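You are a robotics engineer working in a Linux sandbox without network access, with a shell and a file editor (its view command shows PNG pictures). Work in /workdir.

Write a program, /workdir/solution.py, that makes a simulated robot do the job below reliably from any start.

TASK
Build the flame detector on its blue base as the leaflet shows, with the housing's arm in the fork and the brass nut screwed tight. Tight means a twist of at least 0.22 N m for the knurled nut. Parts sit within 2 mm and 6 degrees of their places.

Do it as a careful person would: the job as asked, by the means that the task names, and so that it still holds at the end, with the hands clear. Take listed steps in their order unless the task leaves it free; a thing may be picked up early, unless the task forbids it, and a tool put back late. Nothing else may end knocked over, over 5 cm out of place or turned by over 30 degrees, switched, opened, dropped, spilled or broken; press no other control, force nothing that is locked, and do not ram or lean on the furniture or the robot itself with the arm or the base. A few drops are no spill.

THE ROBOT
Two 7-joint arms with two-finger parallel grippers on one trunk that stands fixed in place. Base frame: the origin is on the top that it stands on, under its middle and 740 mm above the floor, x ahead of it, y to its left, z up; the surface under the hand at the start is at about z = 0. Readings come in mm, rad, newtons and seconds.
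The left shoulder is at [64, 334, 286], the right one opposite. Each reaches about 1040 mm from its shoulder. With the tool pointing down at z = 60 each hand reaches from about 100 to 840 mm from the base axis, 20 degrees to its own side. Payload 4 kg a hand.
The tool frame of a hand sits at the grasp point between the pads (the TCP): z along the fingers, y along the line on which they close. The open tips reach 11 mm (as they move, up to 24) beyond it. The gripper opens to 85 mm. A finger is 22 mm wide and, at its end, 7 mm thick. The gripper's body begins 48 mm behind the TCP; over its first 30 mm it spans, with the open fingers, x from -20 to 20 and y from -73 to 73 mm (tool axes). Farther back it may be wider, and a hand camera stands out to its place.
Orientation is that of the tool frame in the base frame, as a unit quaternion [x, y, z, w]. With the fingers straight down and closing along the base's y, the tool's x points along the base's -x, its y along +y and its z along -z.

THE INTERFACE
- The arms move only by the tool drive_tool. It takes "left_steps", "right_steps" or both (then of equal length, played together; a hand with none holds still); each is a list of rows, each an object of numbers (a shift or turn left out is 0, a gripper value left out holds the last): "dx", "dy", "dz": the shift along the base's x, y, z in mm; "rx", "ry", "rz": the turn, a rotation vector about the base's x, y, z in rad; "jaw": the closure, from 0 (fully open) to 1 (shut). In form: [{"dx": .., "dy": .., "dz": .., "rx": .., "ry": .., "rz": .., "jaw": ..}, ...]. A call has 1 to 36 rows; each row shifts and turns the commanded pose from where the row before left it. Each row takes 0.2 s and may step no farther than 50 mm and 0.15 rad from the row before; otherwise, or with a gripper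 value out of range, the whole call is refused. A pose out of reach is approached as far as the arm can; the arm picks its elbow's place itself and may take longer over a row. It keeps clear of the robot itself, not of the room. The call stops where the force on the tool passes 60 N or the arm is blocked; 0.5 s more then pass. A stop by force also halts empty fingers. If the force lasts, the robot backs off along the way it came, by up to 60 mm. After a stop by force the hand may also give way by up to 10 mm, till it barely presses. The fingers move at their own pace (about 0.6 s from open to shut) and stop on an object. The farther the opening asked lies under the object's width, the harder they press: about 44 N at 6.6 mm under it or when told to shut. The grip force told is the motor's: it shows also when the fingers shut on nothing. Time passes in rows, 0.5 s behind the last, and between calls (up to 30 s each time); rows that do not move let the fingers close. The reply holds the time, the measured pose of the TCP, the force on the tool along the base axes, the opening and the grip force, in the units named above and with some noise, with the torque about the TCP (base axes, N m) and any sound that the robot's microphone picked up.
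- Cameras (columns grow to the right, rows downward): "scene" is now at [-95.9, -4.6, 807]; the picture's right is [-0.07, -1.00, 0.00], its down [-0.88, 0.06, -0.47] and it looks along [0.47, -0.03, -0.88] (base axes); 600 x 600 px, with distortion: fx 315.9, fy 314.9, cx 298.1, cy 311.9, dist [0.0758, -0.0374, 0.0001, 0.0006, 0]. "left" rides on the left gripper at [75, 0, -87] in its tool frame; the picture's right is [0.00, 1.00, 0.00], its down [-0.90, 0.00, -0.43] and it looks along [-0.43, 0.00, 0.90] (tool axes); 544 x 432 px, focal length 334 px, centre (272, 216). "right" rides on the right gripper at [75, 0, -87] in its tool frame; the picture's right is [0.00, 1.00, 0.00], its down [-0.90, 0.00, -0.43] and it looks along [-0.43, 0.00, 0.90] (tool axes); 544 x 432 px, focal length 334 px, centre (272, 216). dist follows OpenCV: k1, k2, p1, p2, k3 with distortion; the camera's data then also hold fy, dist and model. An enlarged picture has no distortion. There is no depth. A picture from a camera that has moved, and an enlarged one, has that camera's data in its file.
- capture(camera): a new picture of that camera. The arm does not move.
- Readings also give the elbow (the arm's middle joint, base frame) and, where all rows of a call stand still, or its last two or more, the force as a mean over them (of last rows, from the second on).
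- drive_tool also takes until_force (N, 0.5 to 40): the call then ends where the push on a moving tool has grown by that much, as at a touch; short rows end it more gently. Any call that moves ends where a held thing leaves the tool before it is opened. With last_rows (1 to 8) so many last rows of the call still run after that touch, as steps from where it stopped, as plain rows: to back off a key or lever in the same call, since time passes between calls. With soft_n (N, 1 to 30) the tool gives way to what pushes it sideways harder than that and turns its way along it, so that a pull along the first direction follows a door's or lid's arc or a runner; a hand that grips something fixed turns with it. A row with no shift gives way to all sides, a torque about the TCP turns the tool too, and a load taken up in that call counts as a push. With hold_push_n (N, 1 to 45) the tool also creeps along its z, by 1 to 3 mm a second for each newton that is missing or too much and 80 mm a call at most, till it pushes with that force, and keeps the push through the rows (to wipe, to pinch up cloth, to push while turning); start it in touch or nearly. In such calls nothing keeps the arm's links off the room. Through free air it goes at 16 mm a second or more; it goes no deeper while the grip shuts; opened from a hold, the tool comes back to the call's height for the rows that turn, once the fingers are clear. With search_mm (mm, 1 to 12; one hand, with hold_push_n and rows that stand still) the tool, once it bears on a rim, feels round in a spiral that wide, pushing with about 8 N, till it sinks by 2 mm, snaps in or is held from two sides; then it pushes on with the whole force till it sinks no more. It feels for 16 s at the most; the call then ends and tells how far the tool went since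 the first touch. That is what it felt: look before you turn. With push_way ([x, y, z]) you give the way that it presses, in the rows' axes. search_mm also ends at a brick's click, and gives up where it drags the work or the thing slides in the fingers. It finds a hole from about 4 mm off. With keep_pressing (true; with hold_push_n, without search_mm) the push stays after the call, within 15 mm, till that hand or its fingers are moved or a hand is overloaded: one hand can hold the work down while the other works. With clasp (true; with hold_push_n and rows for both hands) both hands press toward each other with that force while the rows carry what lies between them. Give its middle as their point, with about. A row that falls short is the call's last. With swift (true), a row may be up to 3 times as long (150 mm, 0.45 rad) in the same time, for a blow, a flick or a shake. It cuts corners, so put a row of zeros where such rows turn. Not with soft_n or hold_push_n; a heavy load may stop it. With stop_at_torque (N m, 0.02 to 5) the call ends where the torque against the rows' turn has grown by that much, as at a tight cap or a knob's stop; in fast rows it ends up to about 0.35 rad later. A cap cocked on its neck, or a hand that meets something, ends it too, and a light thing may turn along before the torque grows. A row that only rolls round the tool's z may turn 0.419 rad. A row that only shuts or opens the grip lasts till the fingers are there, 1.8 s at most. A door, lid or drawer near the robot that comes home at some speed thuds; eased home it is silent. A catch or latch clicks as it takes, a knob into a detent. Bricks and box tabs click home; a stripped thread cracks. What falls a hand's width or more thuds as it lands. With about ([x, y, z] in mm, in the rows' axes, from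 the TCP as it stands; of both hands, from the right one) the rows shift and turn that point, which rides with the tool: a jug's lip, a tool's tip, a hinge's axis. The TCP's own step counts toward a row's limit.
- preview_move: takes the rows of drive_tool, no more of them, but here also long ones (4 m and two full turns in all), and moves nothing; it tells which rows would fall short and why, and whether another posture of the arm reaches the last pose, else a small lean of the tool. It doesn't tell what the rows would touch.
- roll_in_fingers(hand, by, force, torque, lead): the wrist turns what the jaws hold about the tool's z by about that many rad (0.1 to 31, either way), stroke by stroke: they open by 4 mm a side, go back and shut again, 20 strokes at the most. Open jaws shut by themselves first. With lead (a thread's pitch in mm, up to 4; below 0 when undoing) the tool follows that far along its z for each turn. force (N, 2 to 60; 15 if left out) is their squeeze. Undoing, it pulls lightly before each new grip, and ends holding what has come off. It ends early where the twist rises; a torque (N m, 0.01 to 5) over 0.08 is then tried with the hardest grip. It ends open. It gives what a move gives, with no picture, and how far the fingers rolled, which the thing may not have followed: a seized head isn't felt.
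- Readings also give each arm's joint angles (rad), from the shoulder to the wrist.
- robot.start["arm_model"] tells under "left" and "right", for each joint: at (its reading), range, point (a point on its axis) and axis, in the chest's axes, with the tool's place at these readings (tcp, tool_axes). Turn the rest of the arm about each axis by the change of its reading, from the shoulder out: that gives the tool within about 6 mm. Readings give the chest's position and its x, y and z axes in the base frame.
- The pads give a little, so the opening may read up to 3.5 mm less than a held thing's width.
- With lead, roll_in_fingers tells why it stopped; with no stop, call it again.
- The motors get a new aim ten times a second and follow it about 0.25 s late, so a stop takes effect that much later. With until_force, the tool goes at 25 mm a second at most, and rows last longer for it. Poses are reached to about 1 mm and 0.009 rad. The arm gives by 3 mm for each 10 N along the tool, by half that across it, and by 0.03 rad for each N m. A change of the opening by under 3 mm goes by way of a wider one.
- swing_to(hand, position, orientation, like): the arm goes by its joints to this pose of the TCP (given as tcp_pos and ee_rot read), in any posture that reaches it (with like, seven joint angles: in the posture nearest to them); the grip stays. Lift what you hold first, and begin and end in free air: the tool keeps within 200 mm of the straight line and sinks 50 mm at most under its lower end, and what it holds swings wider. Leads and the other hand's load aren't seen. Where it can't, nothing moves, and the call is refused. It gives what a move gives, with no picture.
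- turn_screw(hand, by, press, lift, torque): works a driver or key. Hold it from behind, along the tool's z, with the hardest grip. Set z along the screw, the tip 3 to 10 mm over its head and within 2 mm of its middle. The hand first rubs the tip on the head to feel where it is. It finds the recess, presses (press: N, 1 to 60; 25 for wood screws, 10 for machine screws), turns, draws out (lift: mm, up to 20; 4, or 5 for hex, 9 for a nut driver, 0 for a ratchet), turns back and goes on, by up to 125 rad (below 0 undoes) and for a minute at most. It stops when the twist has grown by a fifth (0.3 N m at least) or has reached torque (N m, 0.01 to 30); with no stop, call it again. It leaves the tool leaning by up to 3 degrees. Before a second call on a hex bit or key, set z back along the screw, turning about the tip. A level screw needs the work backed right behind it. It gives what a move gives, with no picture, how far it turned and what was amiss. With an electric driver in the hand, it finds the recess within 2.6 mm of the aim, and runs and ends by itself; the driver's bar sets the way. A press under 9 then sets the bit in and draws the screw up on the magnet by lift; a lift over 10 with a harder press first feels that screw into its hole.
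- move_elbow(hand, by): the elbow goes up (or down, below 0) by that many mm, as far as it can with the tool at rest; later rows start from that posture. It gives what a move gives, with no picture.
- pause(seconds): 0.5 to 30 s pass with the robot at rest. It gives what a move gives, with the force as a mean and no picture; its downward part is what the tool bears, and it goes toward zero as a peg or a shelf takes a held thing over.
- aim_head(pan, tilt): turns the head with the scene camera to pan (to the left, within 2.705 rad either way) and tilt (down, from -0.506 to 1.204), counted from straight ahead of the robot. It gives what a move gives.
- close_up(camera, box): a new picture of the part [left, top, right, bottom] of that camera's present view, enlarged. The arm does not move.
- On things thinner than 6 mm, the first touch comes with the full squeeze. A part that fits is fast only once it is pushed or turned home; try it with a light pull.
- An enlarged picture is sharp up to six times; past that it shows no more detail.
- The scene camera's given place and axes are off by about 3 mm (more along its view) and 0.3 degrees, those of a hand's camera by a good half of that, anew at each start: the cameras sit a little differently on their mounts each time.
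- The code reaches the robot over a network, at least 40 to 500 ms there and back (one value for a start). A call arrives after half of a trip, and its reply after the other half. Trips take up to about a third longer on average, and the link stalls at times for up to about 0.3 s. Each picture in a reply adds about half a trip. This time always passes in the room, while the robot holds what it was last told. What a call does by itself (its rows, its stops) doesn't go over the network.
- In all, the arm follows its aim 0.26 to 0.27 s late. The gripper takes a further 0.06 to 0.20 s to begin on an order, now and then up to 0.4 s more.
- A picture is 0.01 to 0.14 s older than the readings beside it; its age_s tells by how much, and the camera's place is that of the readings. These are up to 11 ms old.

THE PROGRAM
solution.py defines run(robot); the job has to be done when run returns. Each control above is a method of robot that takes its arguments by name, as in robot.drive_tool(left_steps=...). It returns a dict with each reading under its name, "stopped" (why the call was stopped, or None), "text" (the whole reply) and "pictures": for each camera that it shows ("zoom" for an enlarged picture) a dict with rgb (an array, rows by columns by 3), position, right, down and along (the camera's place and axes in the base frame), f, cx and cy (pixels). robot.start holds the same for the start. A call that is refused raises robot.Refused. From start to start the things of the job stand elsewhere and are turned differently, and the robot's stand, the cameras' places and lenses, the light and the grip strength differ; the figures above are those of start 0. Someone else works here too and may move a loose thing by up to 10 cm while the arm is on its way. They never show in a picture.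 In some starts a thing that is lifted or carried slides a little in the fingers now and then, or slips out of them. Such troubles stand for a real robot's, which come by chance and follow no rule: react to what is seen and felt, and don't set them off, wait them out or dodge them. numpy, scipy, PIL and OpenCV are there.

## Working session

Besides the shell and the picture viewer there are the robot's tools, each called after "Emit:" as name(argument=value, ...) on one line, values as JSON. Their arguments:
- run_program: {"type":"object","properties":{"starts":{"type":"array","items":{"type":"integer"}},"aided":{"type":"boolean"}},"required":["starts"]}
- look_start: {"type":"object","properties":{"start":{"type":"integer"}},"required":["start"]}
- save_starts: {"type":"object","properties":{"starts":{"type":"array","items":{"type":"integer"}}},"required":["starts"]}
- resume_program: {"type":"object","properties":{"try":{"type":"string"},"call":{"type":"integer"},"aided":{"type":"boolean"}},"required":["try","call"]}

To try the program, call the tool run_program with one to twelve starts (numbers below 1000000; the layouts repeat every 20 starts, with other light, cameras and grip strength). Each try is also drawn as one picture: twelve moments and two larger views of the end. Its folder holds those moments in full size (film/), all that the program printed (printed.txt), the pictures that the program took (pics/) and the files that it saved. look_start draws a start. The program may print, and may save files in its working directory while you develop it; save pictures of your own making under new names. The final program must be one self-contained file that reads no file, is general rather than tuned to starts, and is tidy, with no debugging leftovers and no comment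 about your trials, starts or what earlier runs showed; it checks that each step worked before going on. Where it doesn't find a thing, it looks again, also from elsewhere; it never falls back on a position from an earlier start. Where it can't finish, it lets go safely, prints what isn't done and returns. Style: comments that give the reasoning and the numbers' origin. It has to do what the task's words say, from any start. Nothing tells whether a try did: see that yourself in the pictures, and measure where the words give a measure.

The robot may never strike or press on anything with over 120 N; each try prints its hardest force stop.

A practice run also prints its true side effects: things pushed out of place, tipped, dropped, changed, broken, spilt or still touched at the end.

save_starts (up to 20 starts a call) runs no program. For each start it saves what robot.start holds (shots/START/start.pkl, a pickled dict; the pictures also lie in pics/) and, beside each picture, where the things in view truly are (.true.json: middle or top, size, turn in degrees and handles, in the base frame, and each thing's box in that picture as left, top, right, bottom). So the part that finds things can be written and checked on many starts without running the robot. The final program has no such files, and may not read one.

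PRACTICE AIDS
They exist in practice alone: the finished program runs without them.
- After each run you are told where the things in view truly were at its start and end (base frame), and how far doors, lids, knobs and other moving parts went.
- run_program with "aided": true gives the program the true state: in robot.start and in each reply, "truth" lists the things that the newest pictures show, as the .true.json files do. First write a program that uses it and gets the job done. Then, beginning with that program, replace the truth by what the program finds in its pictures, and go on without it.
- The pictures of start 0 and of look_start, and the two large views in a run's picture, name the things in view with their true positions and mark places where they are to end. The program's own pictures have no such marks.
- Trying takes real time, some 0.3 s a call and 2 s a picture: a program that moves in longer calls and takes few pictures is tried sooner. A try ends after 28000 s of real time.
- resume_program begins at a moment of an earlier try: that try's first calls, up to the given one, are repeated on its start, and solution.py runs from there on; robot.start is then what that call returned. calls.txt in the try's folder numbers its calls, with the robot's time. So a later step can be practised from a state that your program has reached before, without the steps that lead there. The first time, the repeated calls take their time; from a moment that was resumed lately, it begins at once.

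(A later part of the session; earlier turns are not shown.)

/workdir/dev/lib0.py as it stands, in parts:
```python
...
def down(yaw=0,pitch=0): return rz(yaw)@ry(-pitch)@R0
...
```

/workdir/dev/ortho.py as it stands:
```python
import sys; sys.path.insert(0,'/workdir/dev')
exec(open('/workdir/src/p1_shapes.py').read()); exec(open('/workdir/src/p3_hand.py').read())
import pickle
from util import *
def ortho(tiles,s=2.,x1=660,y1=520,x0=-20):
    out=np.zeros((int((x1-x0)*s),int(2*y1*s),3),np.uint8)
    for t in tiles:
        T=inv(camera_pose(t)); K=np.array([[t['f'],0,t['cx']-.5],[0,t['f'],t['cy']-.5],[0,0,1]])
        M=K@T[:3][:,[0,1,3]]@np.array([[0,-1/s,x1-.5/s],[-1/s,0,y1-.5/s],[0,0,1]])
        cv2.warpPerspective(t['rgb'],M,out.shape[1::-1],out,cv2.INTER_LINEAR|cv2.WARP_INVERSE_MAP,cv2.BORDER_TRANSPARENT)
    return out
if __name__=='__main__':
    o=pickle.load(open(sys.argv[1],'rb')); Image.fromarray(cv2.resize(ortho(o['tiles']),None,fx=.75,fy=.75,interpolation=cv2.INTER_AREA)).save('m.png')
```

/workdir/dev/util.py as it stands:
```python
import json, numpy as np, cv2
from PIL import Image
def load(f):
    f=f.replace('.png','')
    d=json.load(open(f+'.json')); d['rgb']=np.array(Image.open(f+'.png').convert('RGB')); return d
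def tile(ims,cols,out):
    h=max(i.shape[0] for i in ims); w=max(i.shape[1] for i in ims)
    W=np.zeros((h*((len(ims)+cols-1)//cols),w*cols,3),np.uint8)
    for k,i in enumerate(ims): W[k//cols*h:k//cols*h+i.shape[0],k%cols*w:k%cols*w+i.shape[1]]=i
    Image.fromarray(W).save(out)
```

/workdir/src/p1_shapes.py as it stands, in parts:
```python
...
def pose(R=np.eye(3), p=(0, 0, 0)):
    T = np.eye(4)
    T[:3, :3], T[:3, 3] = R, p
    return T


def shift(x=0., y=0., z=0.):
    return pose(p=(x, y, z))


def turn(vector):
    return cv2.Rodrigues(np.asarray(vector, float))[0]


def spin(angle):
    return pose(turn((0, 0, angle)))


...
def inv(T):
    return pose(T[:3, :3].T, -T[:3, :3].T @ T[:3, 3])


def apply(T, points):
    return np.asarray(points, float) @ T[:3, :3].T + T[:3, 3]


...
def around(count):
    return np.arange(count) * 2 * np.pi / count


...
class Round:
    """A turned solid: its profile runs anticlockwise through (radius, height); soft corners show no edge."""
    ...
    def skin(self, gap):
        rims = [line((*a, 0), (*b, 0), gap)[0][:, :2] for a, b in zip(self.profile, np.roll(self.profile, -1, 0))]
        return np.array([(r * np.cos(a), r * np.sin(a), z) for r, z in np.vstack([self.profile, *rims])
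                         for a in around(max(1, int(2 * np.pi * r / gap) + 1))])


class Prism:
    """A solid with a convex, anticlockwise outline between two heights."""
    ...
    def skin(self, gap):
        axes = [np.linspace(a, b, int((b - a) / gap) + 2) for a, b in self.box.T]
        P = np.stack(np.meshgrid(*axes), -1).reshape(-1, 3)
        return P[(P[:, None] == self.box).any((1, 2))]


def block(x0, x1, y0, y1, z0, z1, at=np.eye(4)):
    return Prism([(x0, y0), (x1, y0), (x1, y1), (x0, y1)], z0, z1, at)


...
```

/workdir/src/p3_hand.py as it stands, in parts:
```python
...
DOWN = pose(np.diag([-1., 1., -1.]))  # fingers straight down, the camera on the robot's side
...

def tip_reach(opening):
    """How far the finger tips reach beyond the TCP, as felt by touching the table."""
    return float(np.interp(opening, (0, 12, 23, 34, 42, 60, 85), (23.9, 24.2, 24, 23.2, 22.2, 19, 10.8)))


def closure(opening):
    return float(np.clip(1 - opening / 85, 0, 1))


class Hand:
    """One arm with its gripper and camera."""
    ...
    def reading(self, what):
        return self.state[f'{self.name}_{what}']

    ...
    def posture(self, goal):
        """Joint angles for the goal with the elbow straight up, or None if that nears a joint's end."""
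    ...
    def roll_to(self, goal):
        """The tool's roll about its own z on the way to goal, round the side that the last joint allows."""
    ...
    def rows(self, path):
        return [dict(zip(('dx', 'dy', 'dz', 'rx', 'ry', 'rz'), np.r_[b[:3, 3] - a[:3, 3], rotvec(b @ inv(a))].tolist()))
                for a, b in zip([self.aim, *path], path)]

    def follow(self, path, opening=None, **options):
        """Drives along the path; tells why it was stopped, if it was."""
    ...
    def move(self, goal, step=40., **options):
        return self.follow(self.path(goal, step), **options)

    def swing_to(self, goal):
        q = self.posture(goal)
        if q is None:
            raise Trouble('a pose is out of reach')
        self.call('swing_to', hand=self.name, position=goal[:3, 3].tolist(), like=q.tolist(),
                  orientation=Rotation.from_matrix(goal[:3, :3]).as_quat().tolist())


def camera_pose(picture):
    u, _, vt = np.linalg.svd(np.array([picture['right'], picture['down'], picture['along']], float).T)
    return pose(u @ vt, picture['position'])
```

View /workdir/m.png

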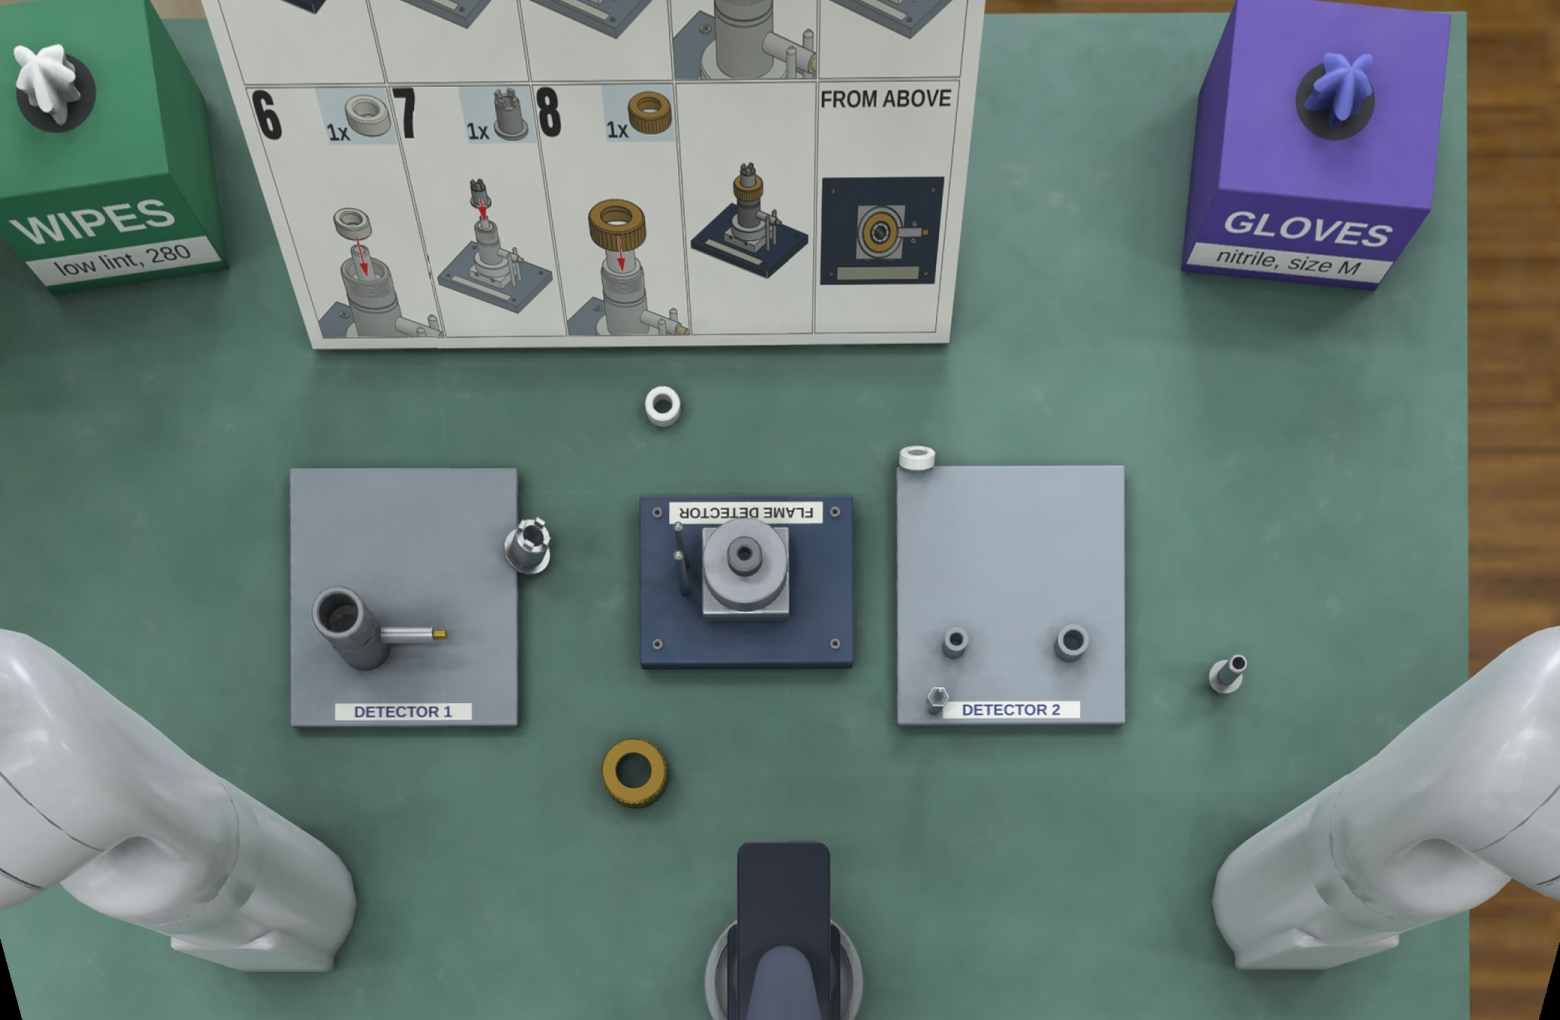

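```bash
cd /workdir; python3 - <<'EOF'
import sys; sys.path.insert(0,'dev')
from ortho import *
for f,uv in (('002',(17,164)),('003',(578,115)),('004',(100,495)),('005',(508,434))):
    p=load('runs/002_start0/pics/%s_zoom'%f); T=camera_pose(p); d=T[:3,:3]@np.r_[(np.array(uv)-(p['cx'],p['cy']))/p['f'],1]
    for z in ((265,) if uv[1]<200 else (0,3)): print(f,T[:3,3]+d*(z-T[2,3])/d[2])
EOF
cat > src/p2_models.py <<'EOF'


# ---------------------------------------------------------------- the things, as measured in close-ups

class Part:
    """A part's model: z runs along its axis, from the end that goes down."""

    def __init__(self, name, turned, details=(), folds=0, coarse=None):
        self.name, self.solids = name, [*turned, *details]
        self.coarse = coarse or turned  # a stand-in that looks the same at every spin
        self.folds = folds  # how often it repeats in a turn about its axis; 0 if the spin does not show
        self.skin = np.vstack([apply(s.at, s.skin(3.5)) for s in self.solids])
        self.height = self.skin[:, 2].max()
        self.middle = np.array([0, 0, self.height / 2])
        self.reach = np.linalg.norm(self.skin - self.middle, axis=1).max()


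def rod(radius, z0, z1, at=np.eye(4)):
    return Round([(0, z0), (radius, z0), (radius, z1), (0, z1)], at)


PLATE_TOP, DISC_TOP, BOSS_TOP = 12., 38., 47.
BASE = Part('base', [
    Round([(0, 23.6), (26.9, 23.6), (26.9, 37.4), (26.3, DISC_TOP), (11, DISC_TOP), (11, 45.5), (9.5, BOSS_TOP),
           (5, BOSS_TOP), (4, 46), (4, 33), (0, 33)])], [
    block(-69.5, 69.5, -54.5, 54.5, 0, PLATE_TOP), block(-27.7, 27.7, -27.7, 27.7, PLATE_TOP, 23.6),
    block(-50.2, 50.2, -50.2, -36, PLATE_TOP, 12.15),  # the label
    *[Round([(0, PLATE_TOP), (3, PLATE_TOP), (3, 62), (1.2, 64), (0, 64)], shift(40, y)) for y in (-8.8, 8.8)],  # the fork
    *[Round([(1.5, PLATE_TOP), (3.2, PLATE_TOP), (3.2, 13.3), (1.5, 13.3)], shift(x, y), soft=(0, 1))
      for x in (-58, 58) for y in (-43, 43)]], folds=1)
JET_ENDS = [Round([(0, 0), (3.1, 0), (3.6, .5), (3.6, 14), (0, 14)]),
            Round([(0, 23.5), (2.95, 23.5), (2.95, 27.9), (1.1, 35), (0, 35)], soft=(2,))]
JET = Part('flame jet', JET_ENDS, [Prism([(6.95 * np.cos(a), 6.95 * np.sin(a)) for a in around(6) + np.pi / 6], 14, 23.5)],
           folds=6, coarse=[*JET_ENDS, rod(6.5, 14, 23.5)])
HOUSING = Part('housing', [
    Round([(12.5, 0), (16, 0), (16.5, .5), (16.5, 49.1), (15.6, 50), (13, 50), (12, 49), (12, 32.5), (6.9, 32.5),
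           (6.9, 28), (11.5, 28), (11.5, 1)], soft=(1,))], [
    Round([(0, 15.8), (5, 15.8), (5, 49.5), (2.9, 49.5), (2.9, 57.5), (0, 57.5)],
          pose(turn((0, np.pi / 2, 0)), (0, 0, 17)), soft=(1,))], folds=1)
RING = Part('insulator ring', [
    Round([(7.3, 0), (10.7, 0), (11.5, .8), (11.5, 7.2), (10.7, 8), (7.3, 8), (6.5, 7.2), (6.5, .8)])])
TUBE = Part('collector tube', [
    Round([(4.1, 0), (5.2, 0), (6, .8), (6, 12.1), (11, 12.1), (11, 13.8), (6, 13.8), (6, 35.2), (5.2, 36), (4.1, 36)])])
CHIMNEY = Part('castle chimney', [
    Round([(6.55, 0), (15, 0), (15, 2.7), (11, 2.7), (11, 23.2), (10.2, 24), (6.55, 24)])],
    [block(7.1, 9.9, -2.9, 2.9, 24, 29, spin(a)) for a in around(4)], folds=4)
NUT = Part('knurled nut', [
    Round([(16.8, 0), (20.9, 0), (20.9, 14.2), (20, 15), (11.75, 15), (11.75, 11.8), (16.8, 11.8)], soft=(2,))])


def tip_reach(opening):
    """How far the finger tips reach beyond the TCP, as felt by touching the table."""
    return float(np.interp(opening, (0, 12, 23, 34, 42, 60, 85), (23.9, 24.2, 24, 23.2, 22.2, 19, 10.8)))


def hand_boxes(opening):
    """Boxes (low corner, high corner) round the hand, in the tool frame."""
    w, t = opening / 2, tip_reach(opening)
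    finger = [((-11, w, t - 38), (11, w + 7.5, t)),  # pad
              ((-8, w, t - 38), (8, w + 14, t - 7)),  # its backing
              ((-15, w, t - 54), (15, w + 26, t - 38))]  # its joint
    mirrored = [((a[0], -b[1], a[2]), (b[0], -a[1], b[2])) for a, b in finger]
    knuckles = 64 + opening * .11  # 73 when fully open
    return np.array(finger + mirrored + [
        ((-20, -knuckles, -105), (20, knuckles, t - 54)),
        ((-40, -42, -145), (40, 42, -55)),  # gripper body
        ((30, -28, -130), (102, 28, -68)),  # camera
        ((-48, -48, -190), (85, 48, -140)),  # wrist with its bulge
        ((-48, -48, -360), (48, 48, -190))], float)


def clearance(T, boxes, cloud):
    """How far each of the boxes, carried at T, stays from the points of cloud and from the table."""
    corners = np.stack([boxes[:, i, [0, 1, 2]] for i in itertools.product((0, 1), repeat=3)], 1)
    gaps = apply(T, corners)[..., 2].min(1)
    P = apply(inv(T), cloud).astype(np.float32)
    P = P[((P > boxes[:, 0].min(0) - 30) & (P < boxes[:, 1].max(0) + 30)).all(1)]
    for i, (low, high) in enumerate(boxes if len(P) else ()):
        out = np.maximum(low - P, P - high)
        gaps[i] = min(gaps[i], (np.linalg.norm(np.maximum(out, 0), axis=1) + np.minimum(out.max(1), 0)).min())
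    return np.minimum(gaps, 30)
EOF
python3 - <<'EOF'
s=open('/workdir/src/p3_hand.py').read()
a=s.index('def tip_reach'); b=s.index('def closure')
open('/workdir/src/p3_hand.py','w').write(s[:a]+s[b:])
EOF
cat src/p1_shapes.py src/p2_models.py src/p3_hand.py - > solution.py <<'EOF'
import pickle
def zoom(robot,h,P,half):
    q=apply(inv(h.pose@h.mount),P); u=272+333.7*q[0]/q[2]; v=216+333.7*q[1]/q[2]; w=333.7*half/q[2]
    r=robot.close_up(camera=h.name,box=[max(0,u-w*1.259),max(0,v-w),min(544,u+w*1.259),min(432,v+w)]); return r['pictures']['zoom'],r.get('truth')
def run(robot):
    state=dict(robot.start); H=[Hand(robot,n,state) for n in ('left','right')]
    for h in H:
        h.move(shift(-40,0,380-h.pose[2,3])@h.pose)
    park=lambda h:shift(300,480*h.side,360)@spin(np.pi)@DOWN
    for h in sorted(H,key=lambda h:-h.side*h.pose[1,3]): h.swing_to(park(h))
    r=robot.aim_head(pan=0,tilt=1.15); r=robot.capture(camera='scene'); p=r['pictures']['scene']; out=dict(wide=p,truth=r.get('truth'),tiles=[],looks=[])
    T=camera_pose(p); things={}
    for x in (90,290,490):
        for y in (-375,-125,125,375):
            q=apply(inv(T),[(x+a,y+b,0) for a in (-105,105) for b in (-130,130)])
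            uv=cv2.projectPoints(q,np.zeros(3),np.zeros(3),np.array([[p['f'],0,p['cx']],[0,p['fy'],p['cy']],[0,0,1]]),np.array(p['dist']))[0][:,0]
            r=robot.close_up(camera='scene',box=np.r_[uv.min(0),uv.max(0)].tolist()); out['tiles'].append(r['pictures']['zoom'])
            for t in r['truth']+out['truth']: things[t['name'],tuple(t['centre'])]=t
    out['things']=things=[t for t in things.values() if 'size' in t]
    cloud=[rod(45,0,800).skin(15)]
    for t in things:
        T=shift(*t['centre'][:2])@spin(np.radians(t['yaw'])); a,b,c=np.array(t['size'])/2
        if 'leaflet' in t['name']: cloud.append(apply(T,[(x,-96+z*.55,z) for x in np.arange(-210,211,15) for z in np.arange(0,271,15)]))
        elif c>30 and t['centre'][1]<600: cloud.append(apply(T,block(-a,a,-b,b,0,2*c+(20 if 'base' not in t['name'] else 0)).skin(15)))
    cloud=np.vstack(cloud); boxes=hand_boxes(85); rng=np.random.default_rng(int(p['f']*10))
    ok=lambda h,T: clearance(T,boxes,cloud).min()>12
    def go(h,G):
        for via in ([],[(230,G[1,3])],[(230,h.aim[1,3]),(230,G[1,3])]):
            hi=lambda T,xy=None: pose(T[:3,:3],(*(T[:2,3] if xy is None else xy),max(T[2,3],130)))
            way=[hi(h.aim)]+[hi(h.aim,v) for v in via[:-1]]+[hi(G,v) for v in via[-1:]]+[hi(G),G]
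            path=[]; a=h.aim
            for b in way:
                path+=h.path(b,start=a,roll=h.roll_to(G) if np.abs(a[:3,:3]-b[:3,:3]).max()>1e-6 else 0); a=b
            if all(ok(h,T) for T in path):
                if 'every row' in robot.preview_move(**{h.name+'_steps':h.rows(path[:36])})['text']:
                    s=h.follow(path)
                    if s or np.linalg.norm(h.pose[:3,3]-G[:3,3])>3: print('BAD',s,state['text'][-300:])
                    return True
        return False
    for h in H:
        h.move(shift(280,400*h.side,200)@spin(np.pi)@DOWN)
        for t in sorted(things,key=lambda t:-h.side*t['centre'][1]):
            P=np.array(t['centre']); base=t['name']=='detector base'
            if not base and (max(t['size'])>80 or P[1]*h.side<=0): continue
            if 'housing' in t['name']: P=P-20.5*spin(np.radians(t['yaw']))[:3,0]
            for k in range(2 if base else 1):
                done=False
                for d in ((130,) if base else (80,110,140)):
                    for y in rng.permutation(around(16)):
                        G=shift(*P+(0,0,d)+(*rng.normal(0,3,2),0))@spin(y)@DOWN; q=h.posture(G)
                        if q is not None and abs(q[6])<2.3 and ok(h,G) and (k==0 or abs(q[6]-h.reading('joint angles')[6])>1.2) and go(h,G): done=True; break
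                    if done: break
                if not done: print('no look',t['name']); continue
                pic,tr=zoom(robot,h,G[:3,3]-(0,0,d),85 if base else 60 if 'housing' in t['name'] else 36)
                out['looks'].append(dict(name=t['name'],hand=h.name,pic=pic,truth=tr,t=t,tool=h.pose,opening=h.opening,q=h.reading('joint angles')))
        go(h,park(h))
    pickle.dump(out,open('over.pkl','wb'))
EOF
```

```text
002 [609.0525348  148.58202663 265.        ]
003 [ 607.10570322 -268.75701059  265.        ]
004 [462.84491153 151.2120404    0.        ]
004 [460.7677929  150.63318524   3.        ]
005 [ 4.60887407e+02 -2.70588468e+02  1.13686838e-13]
005 [ 458.81756492 -269.59929195    3.        ]
```

Emit:
run_program(starts=[28,38], aided=true)

```text
start 28: the program ran to its end; ended at 64 s after 48 calls; force stops 0; side effects: none; picture: runs/007_start28/film.png
truly, at the start (base frame, mm): detector base middle [178.0, -27.0, 33.0], turned -93.0 degrees; collector housing middle [178.0, 205.0, 33.0], turned -90.0 degrees; collector tube middle [188.0, -289.0, 18.0], turned -52.0 degrees; insulator ring middle [424.0, -248.0, 4.0], turned 58.0 degrees; castle chimney middle [313.0, 34.0, 15.0], turned -156.0 degrees; knurled nut middle [343.0, 291.0, 8.0], turned 77.0 degrees; flame detector leaflet middle [459.0, 25.0, 133.0], turned -86.0 degrees; purple glove carton middle [480.0, -385.0, 35.0], turned -96.0 degrees; green wipes box middle [480.0, 385.0, 40.0], turned -82.0 degrees; detector metal parts board middle [210.0, 200.0, 4.0], turned -90.0 degrees; detector small parts board middle [210.0, -200.0, 11.0], turned -90.0 degrees
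truly, at the end (base frame, mm): detector base middle [178.0, -27.0, 33.0], turned -93.0 degrees; flame jet middle [39.0, 69.0, 18.0], turned -21.0 degrees; collector housing middle [178.0, 205.0, 33.0], turned -90.0 degrees; insulator ring middle [86.0, 33.0, 4.0], turned -7.0 degrees; collector tube middle [188.0, -289.0, 18.0], turned -52.0 degrees; insulator ring middle [424.0, -248.0, 4.0], turned 58.0 degrees; castle chimney middle [313.0, 34.0, 15.0], turned -156.0 degrees; knurled nut middle [343.0, 291.0, 8.0], turned 77.0 degrees; green wipes box middle [480.0, 385.0, 40.0], turned -82.0 degrees; centrifuge stop key middle [351.0, 804.0, 166.0], slid to -0.0 (shut 0.0, open 2.0); purple glove carton middle [480.0, -385.0, 35.0], turned -96.0 degrees; centrifuge start key middle [351.0, 844.0, 166.0], slid to -0.0 (shut 0.0, open 2.0)
truly, parts that move: centrifuge stop key slides from 0 (shut) to 2 (open) mm: -0 at the start, -0 to -0 on the way, -0 at the end; centrifuge start key slides from 0 (shut) to 2 (open) mm: -0 at the start, -0 to -0 on the way, -0 at the end
no look flame jet
no look insulator ring
no look collector tube

start 38: the program ran to its end; ended at 67 s after 54 calls; force stops 0; side effects: none; picture: runs/007_start38/film.png
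truly, at the start (base frame, mm): detector base middle [237.0, 32.0, 33.0], turned -154.0 degrees; flame jet middle [374.0, -252.0, 18.0], turned -37.0 degrees; collector housing middle [74.0, 77.0, 25.0], turned -92.0 degrees; insulator ring middle [121.0, -121.0, 10.0], turned 142.0 degrees; collector tube middle [133.0, -160.0, 26.0], turned 95.0 degrees; insulator ring middle [156.0, -283.0, 4.0], turned -90.0 degrees; castle chimney middle [303.0, 276.0, 20.0], turned 172.0 degrees; knurled nut middle [316.0, 386.0, 8.0], turned -164.0 degrees; flame detector leaflet middle [458.0, 47.0, 133.0], turned -92.0 degrees; green wipes box middle [480.0, 435.0, 40.0], turned -82.0 degrees; detector small parts board middle [210.0, -150.0, 11.0], turned -90.0 degrees; detector metal parts board middle [210.0, 250.0, 4.0], turned -90.0 degrees; purple glove carton middle [480.0, -335.0, 35.0], turned -96.0 degrees
truly, at the end (base frame, mm): detector base middle [237.0, 32.0, 33.0], turned -154.0 degrees; flame jet middle [374.0, -252.0, 18.0], turned -37.0 degrees; collector housing middle [74.0, 77.0, 25.0], turned -92.0 degrees; insulator ring middle [121.0, -121.0, 10.0], turned 142.0 degrees; collector tube middle [133.0, -160.0, 26.0], turned 95.0 degrees; insulator ring middle [156.0, -283.0, 4.0], turned -90.0 degrees; castle chimney middle [303.0, 276.0, 20.0], turned 172.0 degrees; knurled nut middle [316.0, 386.0, 8.0], turned -164.0 degrees; green wipes box middle [480.0, 435.0, 40.0], turned -82.0 degrees; purple glove carton middle [480.0, -335.0, 35.0], turned -96.0 degrees; centrifuge stop key middle [352.0, 854.0, 166.0], slid to -0.0 (shut 0.0, open 2.0); detector metal parts board middle [210.0, 250.0, 4.0], turned -90.0 degrees
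truly, parts that move: centrifuge stop key slides from 0 (shut) to 2 (open) mm: -0 at the start, -0 to -0 on the way, -0 at the end
no look insulator ring
```

```bash
cd /workdir; cp solution.py dev/collect1.py; cat src/p1_shapes.py src/p2_models.py src/p3_hand.py - > solution.py <<'EOF'
import re
def run(robot):
    state=dict(robot.start); H=[Hand(robot,n,state) for n in ('left','right')]
    for h in H:
        h.move(shift(-40,0,380-h.pose[2,3])@h.pose)
    park=lambda h:shift(300,480*h.side,360)@spin(np.pi)@DOWN
    for h in sorted(H,key=lambda h:-h.side*h.pose[1,3]): h.swing_to(park(h))
    h=H[0]
    h.move(shift(330,60,250)@spin(np.pi+.18)@pose(turn((0,-.9,0)))@DOWN); robot.capture(camera='left')
    h.move(shift(330,60,250)@spin(np.pi)@DOWN)
    for z,op in ((160,85),(110,85),(30,85),(30,30)):
        h.move(shift(200,150,170)@spin(np.pi)@DOWN,opening=op)
        for az in (0,30,60,90):
            out=[]
            for rel in (0,60,90,-60,-90):
                a=np.radians(az); G1=shift(170*np.cos(a),170*np.sin(a)*.6+(0 if az<90 else 20),z)@spin(np.pi+a+np.radians(rel))@DOWN
                G1[:2,3]=(170*np.cos(a),170*np.sin(a)) if az<45 else (110*np.cos(a),110*np.sin(a))
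                G2=G1.copy(); G2[:2,3]=0
                p=[h.path(G1)[-1]]
                rows=h.rows(h.path(shift(0,0,170-z)@G1,step=100)+[G1,G2])
                t=robot.preview_move(left_steps=rows)['text']; m=re.search(r'row (\d+): ([^;]*); short by ([\d.]+)',t)
                out.append((m.group(3) if int(m.group(1))==len(rows) else 'x'+m.group(3))+('' if 'body' in m.group(2) else '?') if m else 'ok')
            print(z,op,az,out)
EOF
```

```text
(no output)
```

Emit:
run_program(starts=[3])

```text
start 3: the program ran to its end; ended at 34 s after 91 calls; force stops 0; side effects: none; picture: runs/008_start3/film.png
truly, at the start (base frame, mm): detector base middle [337.0, -68.0, 33.0], turned -100.0 degrees; flame jet middle [409.0, -286.0, 18.0], turned 30.0 degrees; collector housing middle [411.0, 266.0, 25.0], turned 7.0 degrees; insulator ring middle [233.0, -190.0, 12.0], turned -70.0 degrees; collector tube middle [359.0, -243.0, 26.0], turned -13.0 degrees; insulator ring middle [333.0, -339.0, 4.0], turned -153.0 degrees; castle chimney middle [433.0, 138.0, 15.0], turned -72.0 degrees; knurled nut middle [393.0, 69.0, 12.0], turned 150.0 degrees; flame detector leaflet middle [577.0, -32.0, 133.0], turned -92.0 degrees; green wipes box middle [580.0, 335.0, 40.0], turned -82.0 degrees; detector small parts board middle [310.0, -250.0, 11.0], turned -90.0 degrees; detector metal parts board middle [310.0, 150.0, 4.0], turned -90.0 degrees; purple glove carton middle [580.0, -435.0, 35.0], turned -96.0 degrees
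truly, at the end (base frame, mm): detector base middle [337.0, -68.0, 33.0], turned -100.0 degrees; flame jet middle [409.0, -286.0, 18.0], turned 30.0 degrees; insulator ring middle [233.0, -190.0, 12.0], turned -70.0 degrees; collector tube middle [359.0, -243.0, 26.0], turned -13.0 degrees; insulator ring middle [333.0, -339.0, 4.0], turned -153.0 degrees; castle chimney middle [433.0, 138.0, 15.0], turned -72.0 degrees; knurled nut middle [393.0, 69.0, 12.0], turned 150.0 degrees; detector metal parts board middle [310.0, 150.0, 4.0], turned -90.0 degrees; flame detector leaflet middle [577.0, -32.0, 133.0], turned -92.0 degrees; detector small parts board middle [310.0, -250.0, 11.0], turned -90.0 degrees; purple glove carton middle [580.0, -435.0, 35.0], turned -96.0 degrees; green wipes box middle [580.0, 335.0, 40.0], turned -82.0 degrees
160 85 0 ['37.0', '51.0', '70.0', '48.0', '70.0']
160 85 30 ['41.0', '63.0', '73.0', '40.0', '73.0']
160 85 60 ['48.0', '78.0', '81.0', '43.0', '79.0']
160 85 90 ['38.0', '94.0', '88.0', '63.0', '90.0']
110 85 0 ['50.0', '73.0', '83.0', '73.0', '83.0']
110 85 30 ['53.0', '65.0', '83.0', '66.0', '84.0']
110 85 60 ['61.0', '78.0', '88.0', '69.0', '90.0']
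110 85 90 ['71.0', '88.0', '95.0', '73.0', '94.0']
30 85 0 ['70.0', '104.0', '113.0', '102.0', '113.0']
30 85 30 ['71.0', '102.0', '111.0', '102.0', '112.0']
30 85 60 ['72.0', '103.0', 'x17.0', '103.0', 'x23.0']
30 85 90 ['72.0', '103.0', 'x18.0', 'x12.0?', 'x21.0']
30 30 0 ['70.0', '87.0', '97.0', '85.0', '97.0']
30 30 30 ['71.0', '85.0', '96.0', '89.0', '97.0']
30 30 60 ['72.0', '89.0', '97.0', '88.0', '97.0']
30 30 90 ['72.0', '87.0', '96.0', '88.0', '97.0']
```

```bash
cd /workdir; f=$(ls runs/008_start3/pics/*left.png | tail -1); cp $f m.png; cat ${f%png}json
```

```text
{"position": [442.9, 78.2, 243.2], "right": [0.1777, -0.9841, -0.0021], "down": [-0.2208, -0.042, 0.9744], "along": [-0.959, -0.1727, -0.2247], "f": 333.7, "cx": 272.0, "cy": 216.0, "age_s": 0.052}
```

View /workdir/m.png

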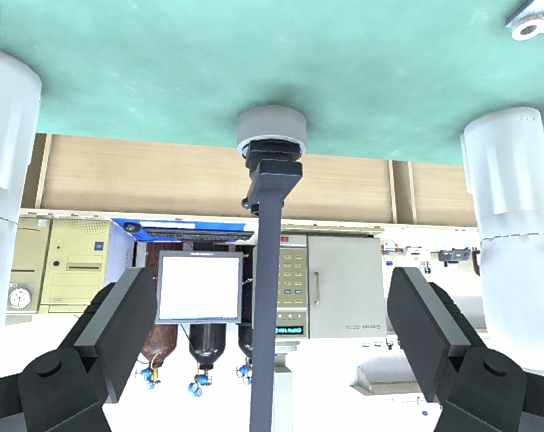

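```bash
cd /workdir
python3 - <<'EOF'
s=open('src/p2_models.py').read()
s=s.replace("""        ((-40, -42, -145), (40, 42, -55)),  # gripper body
""","""        ((-20, -42, -80), (20, 42, -48)),  # palm
        ((-32, -42, -105), (32, 42, -80)), ((-39, -42, -145), (39, 42, -105)),  # gripper body
""")
s=s.replace("""

def tip_reach""","""
# The robot's trunk: its foot, the bracket on that, and the pole that leans back to the head.
TRUNK = [rod(48, 0, 45), block(-40, 32, -34, 34, 45, 86), block(-40, 72, -27, 27, 86, 106),
         rod(18, 100, 700, pose(turn((0, -.13, 0)), (15, 0, 0)))]


def tip_reach""")
open('src/p2_models.py','w').write(s)
s=open('dev/collect1.py').read(); s=s[s.index('import pickle'):]
s=s.replace("cloud=[rod(45,0,800).skin(15)]","cloud=[apply(t.at,t.skin(12)) for t in TRUNK]").replace(".min()>12",".min()>6")
s=s.replace("(max(t['size'])>80 or P[1]*h.side<=0): continue","(max(t['size'])>80 or 'key' in t['name'] or t.get('done') or (h.side>0 and P[1]<=0 and np.hypot(P[0]-60,P[1]+330)>245) or np.hypot(P[0]-60,P[1]-330*h.side)<245): continue")
s=s.replace("for d in ((130,) if base else (80,110,140)):","for d,pi in (((130,0),) if base else [(d,pi) for pi in (0,.15,-.15) for d in (80,110,140)]):").replace("G=shift(*P+(0,0,d)+(*rng.normal(0,3,2),0))@spin(y)@DOWN;","G=shift(*P+(*rng.normal(0,3,2),0))@spin(y)@pose(turn((0,pi,0)))@DOWN@shift(z=-d);")
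s=s.replace("pic,tr=zoom(robot,h,G[:3,3]-(0,0,d),","t['done']=1; pic,tr=zoom(robot,h,apply(G,(0,0,d)),").replace("print('no look',t['name'])","print('no look',h.name,t['name'])")
open('dev/collect_tail.py','w').write(s)
EOF
cat src/p1_shapes.py src/p2_models.py src/p3_hand.py dev/collect_tail.py > solution.py
```

```text
(no output)
```

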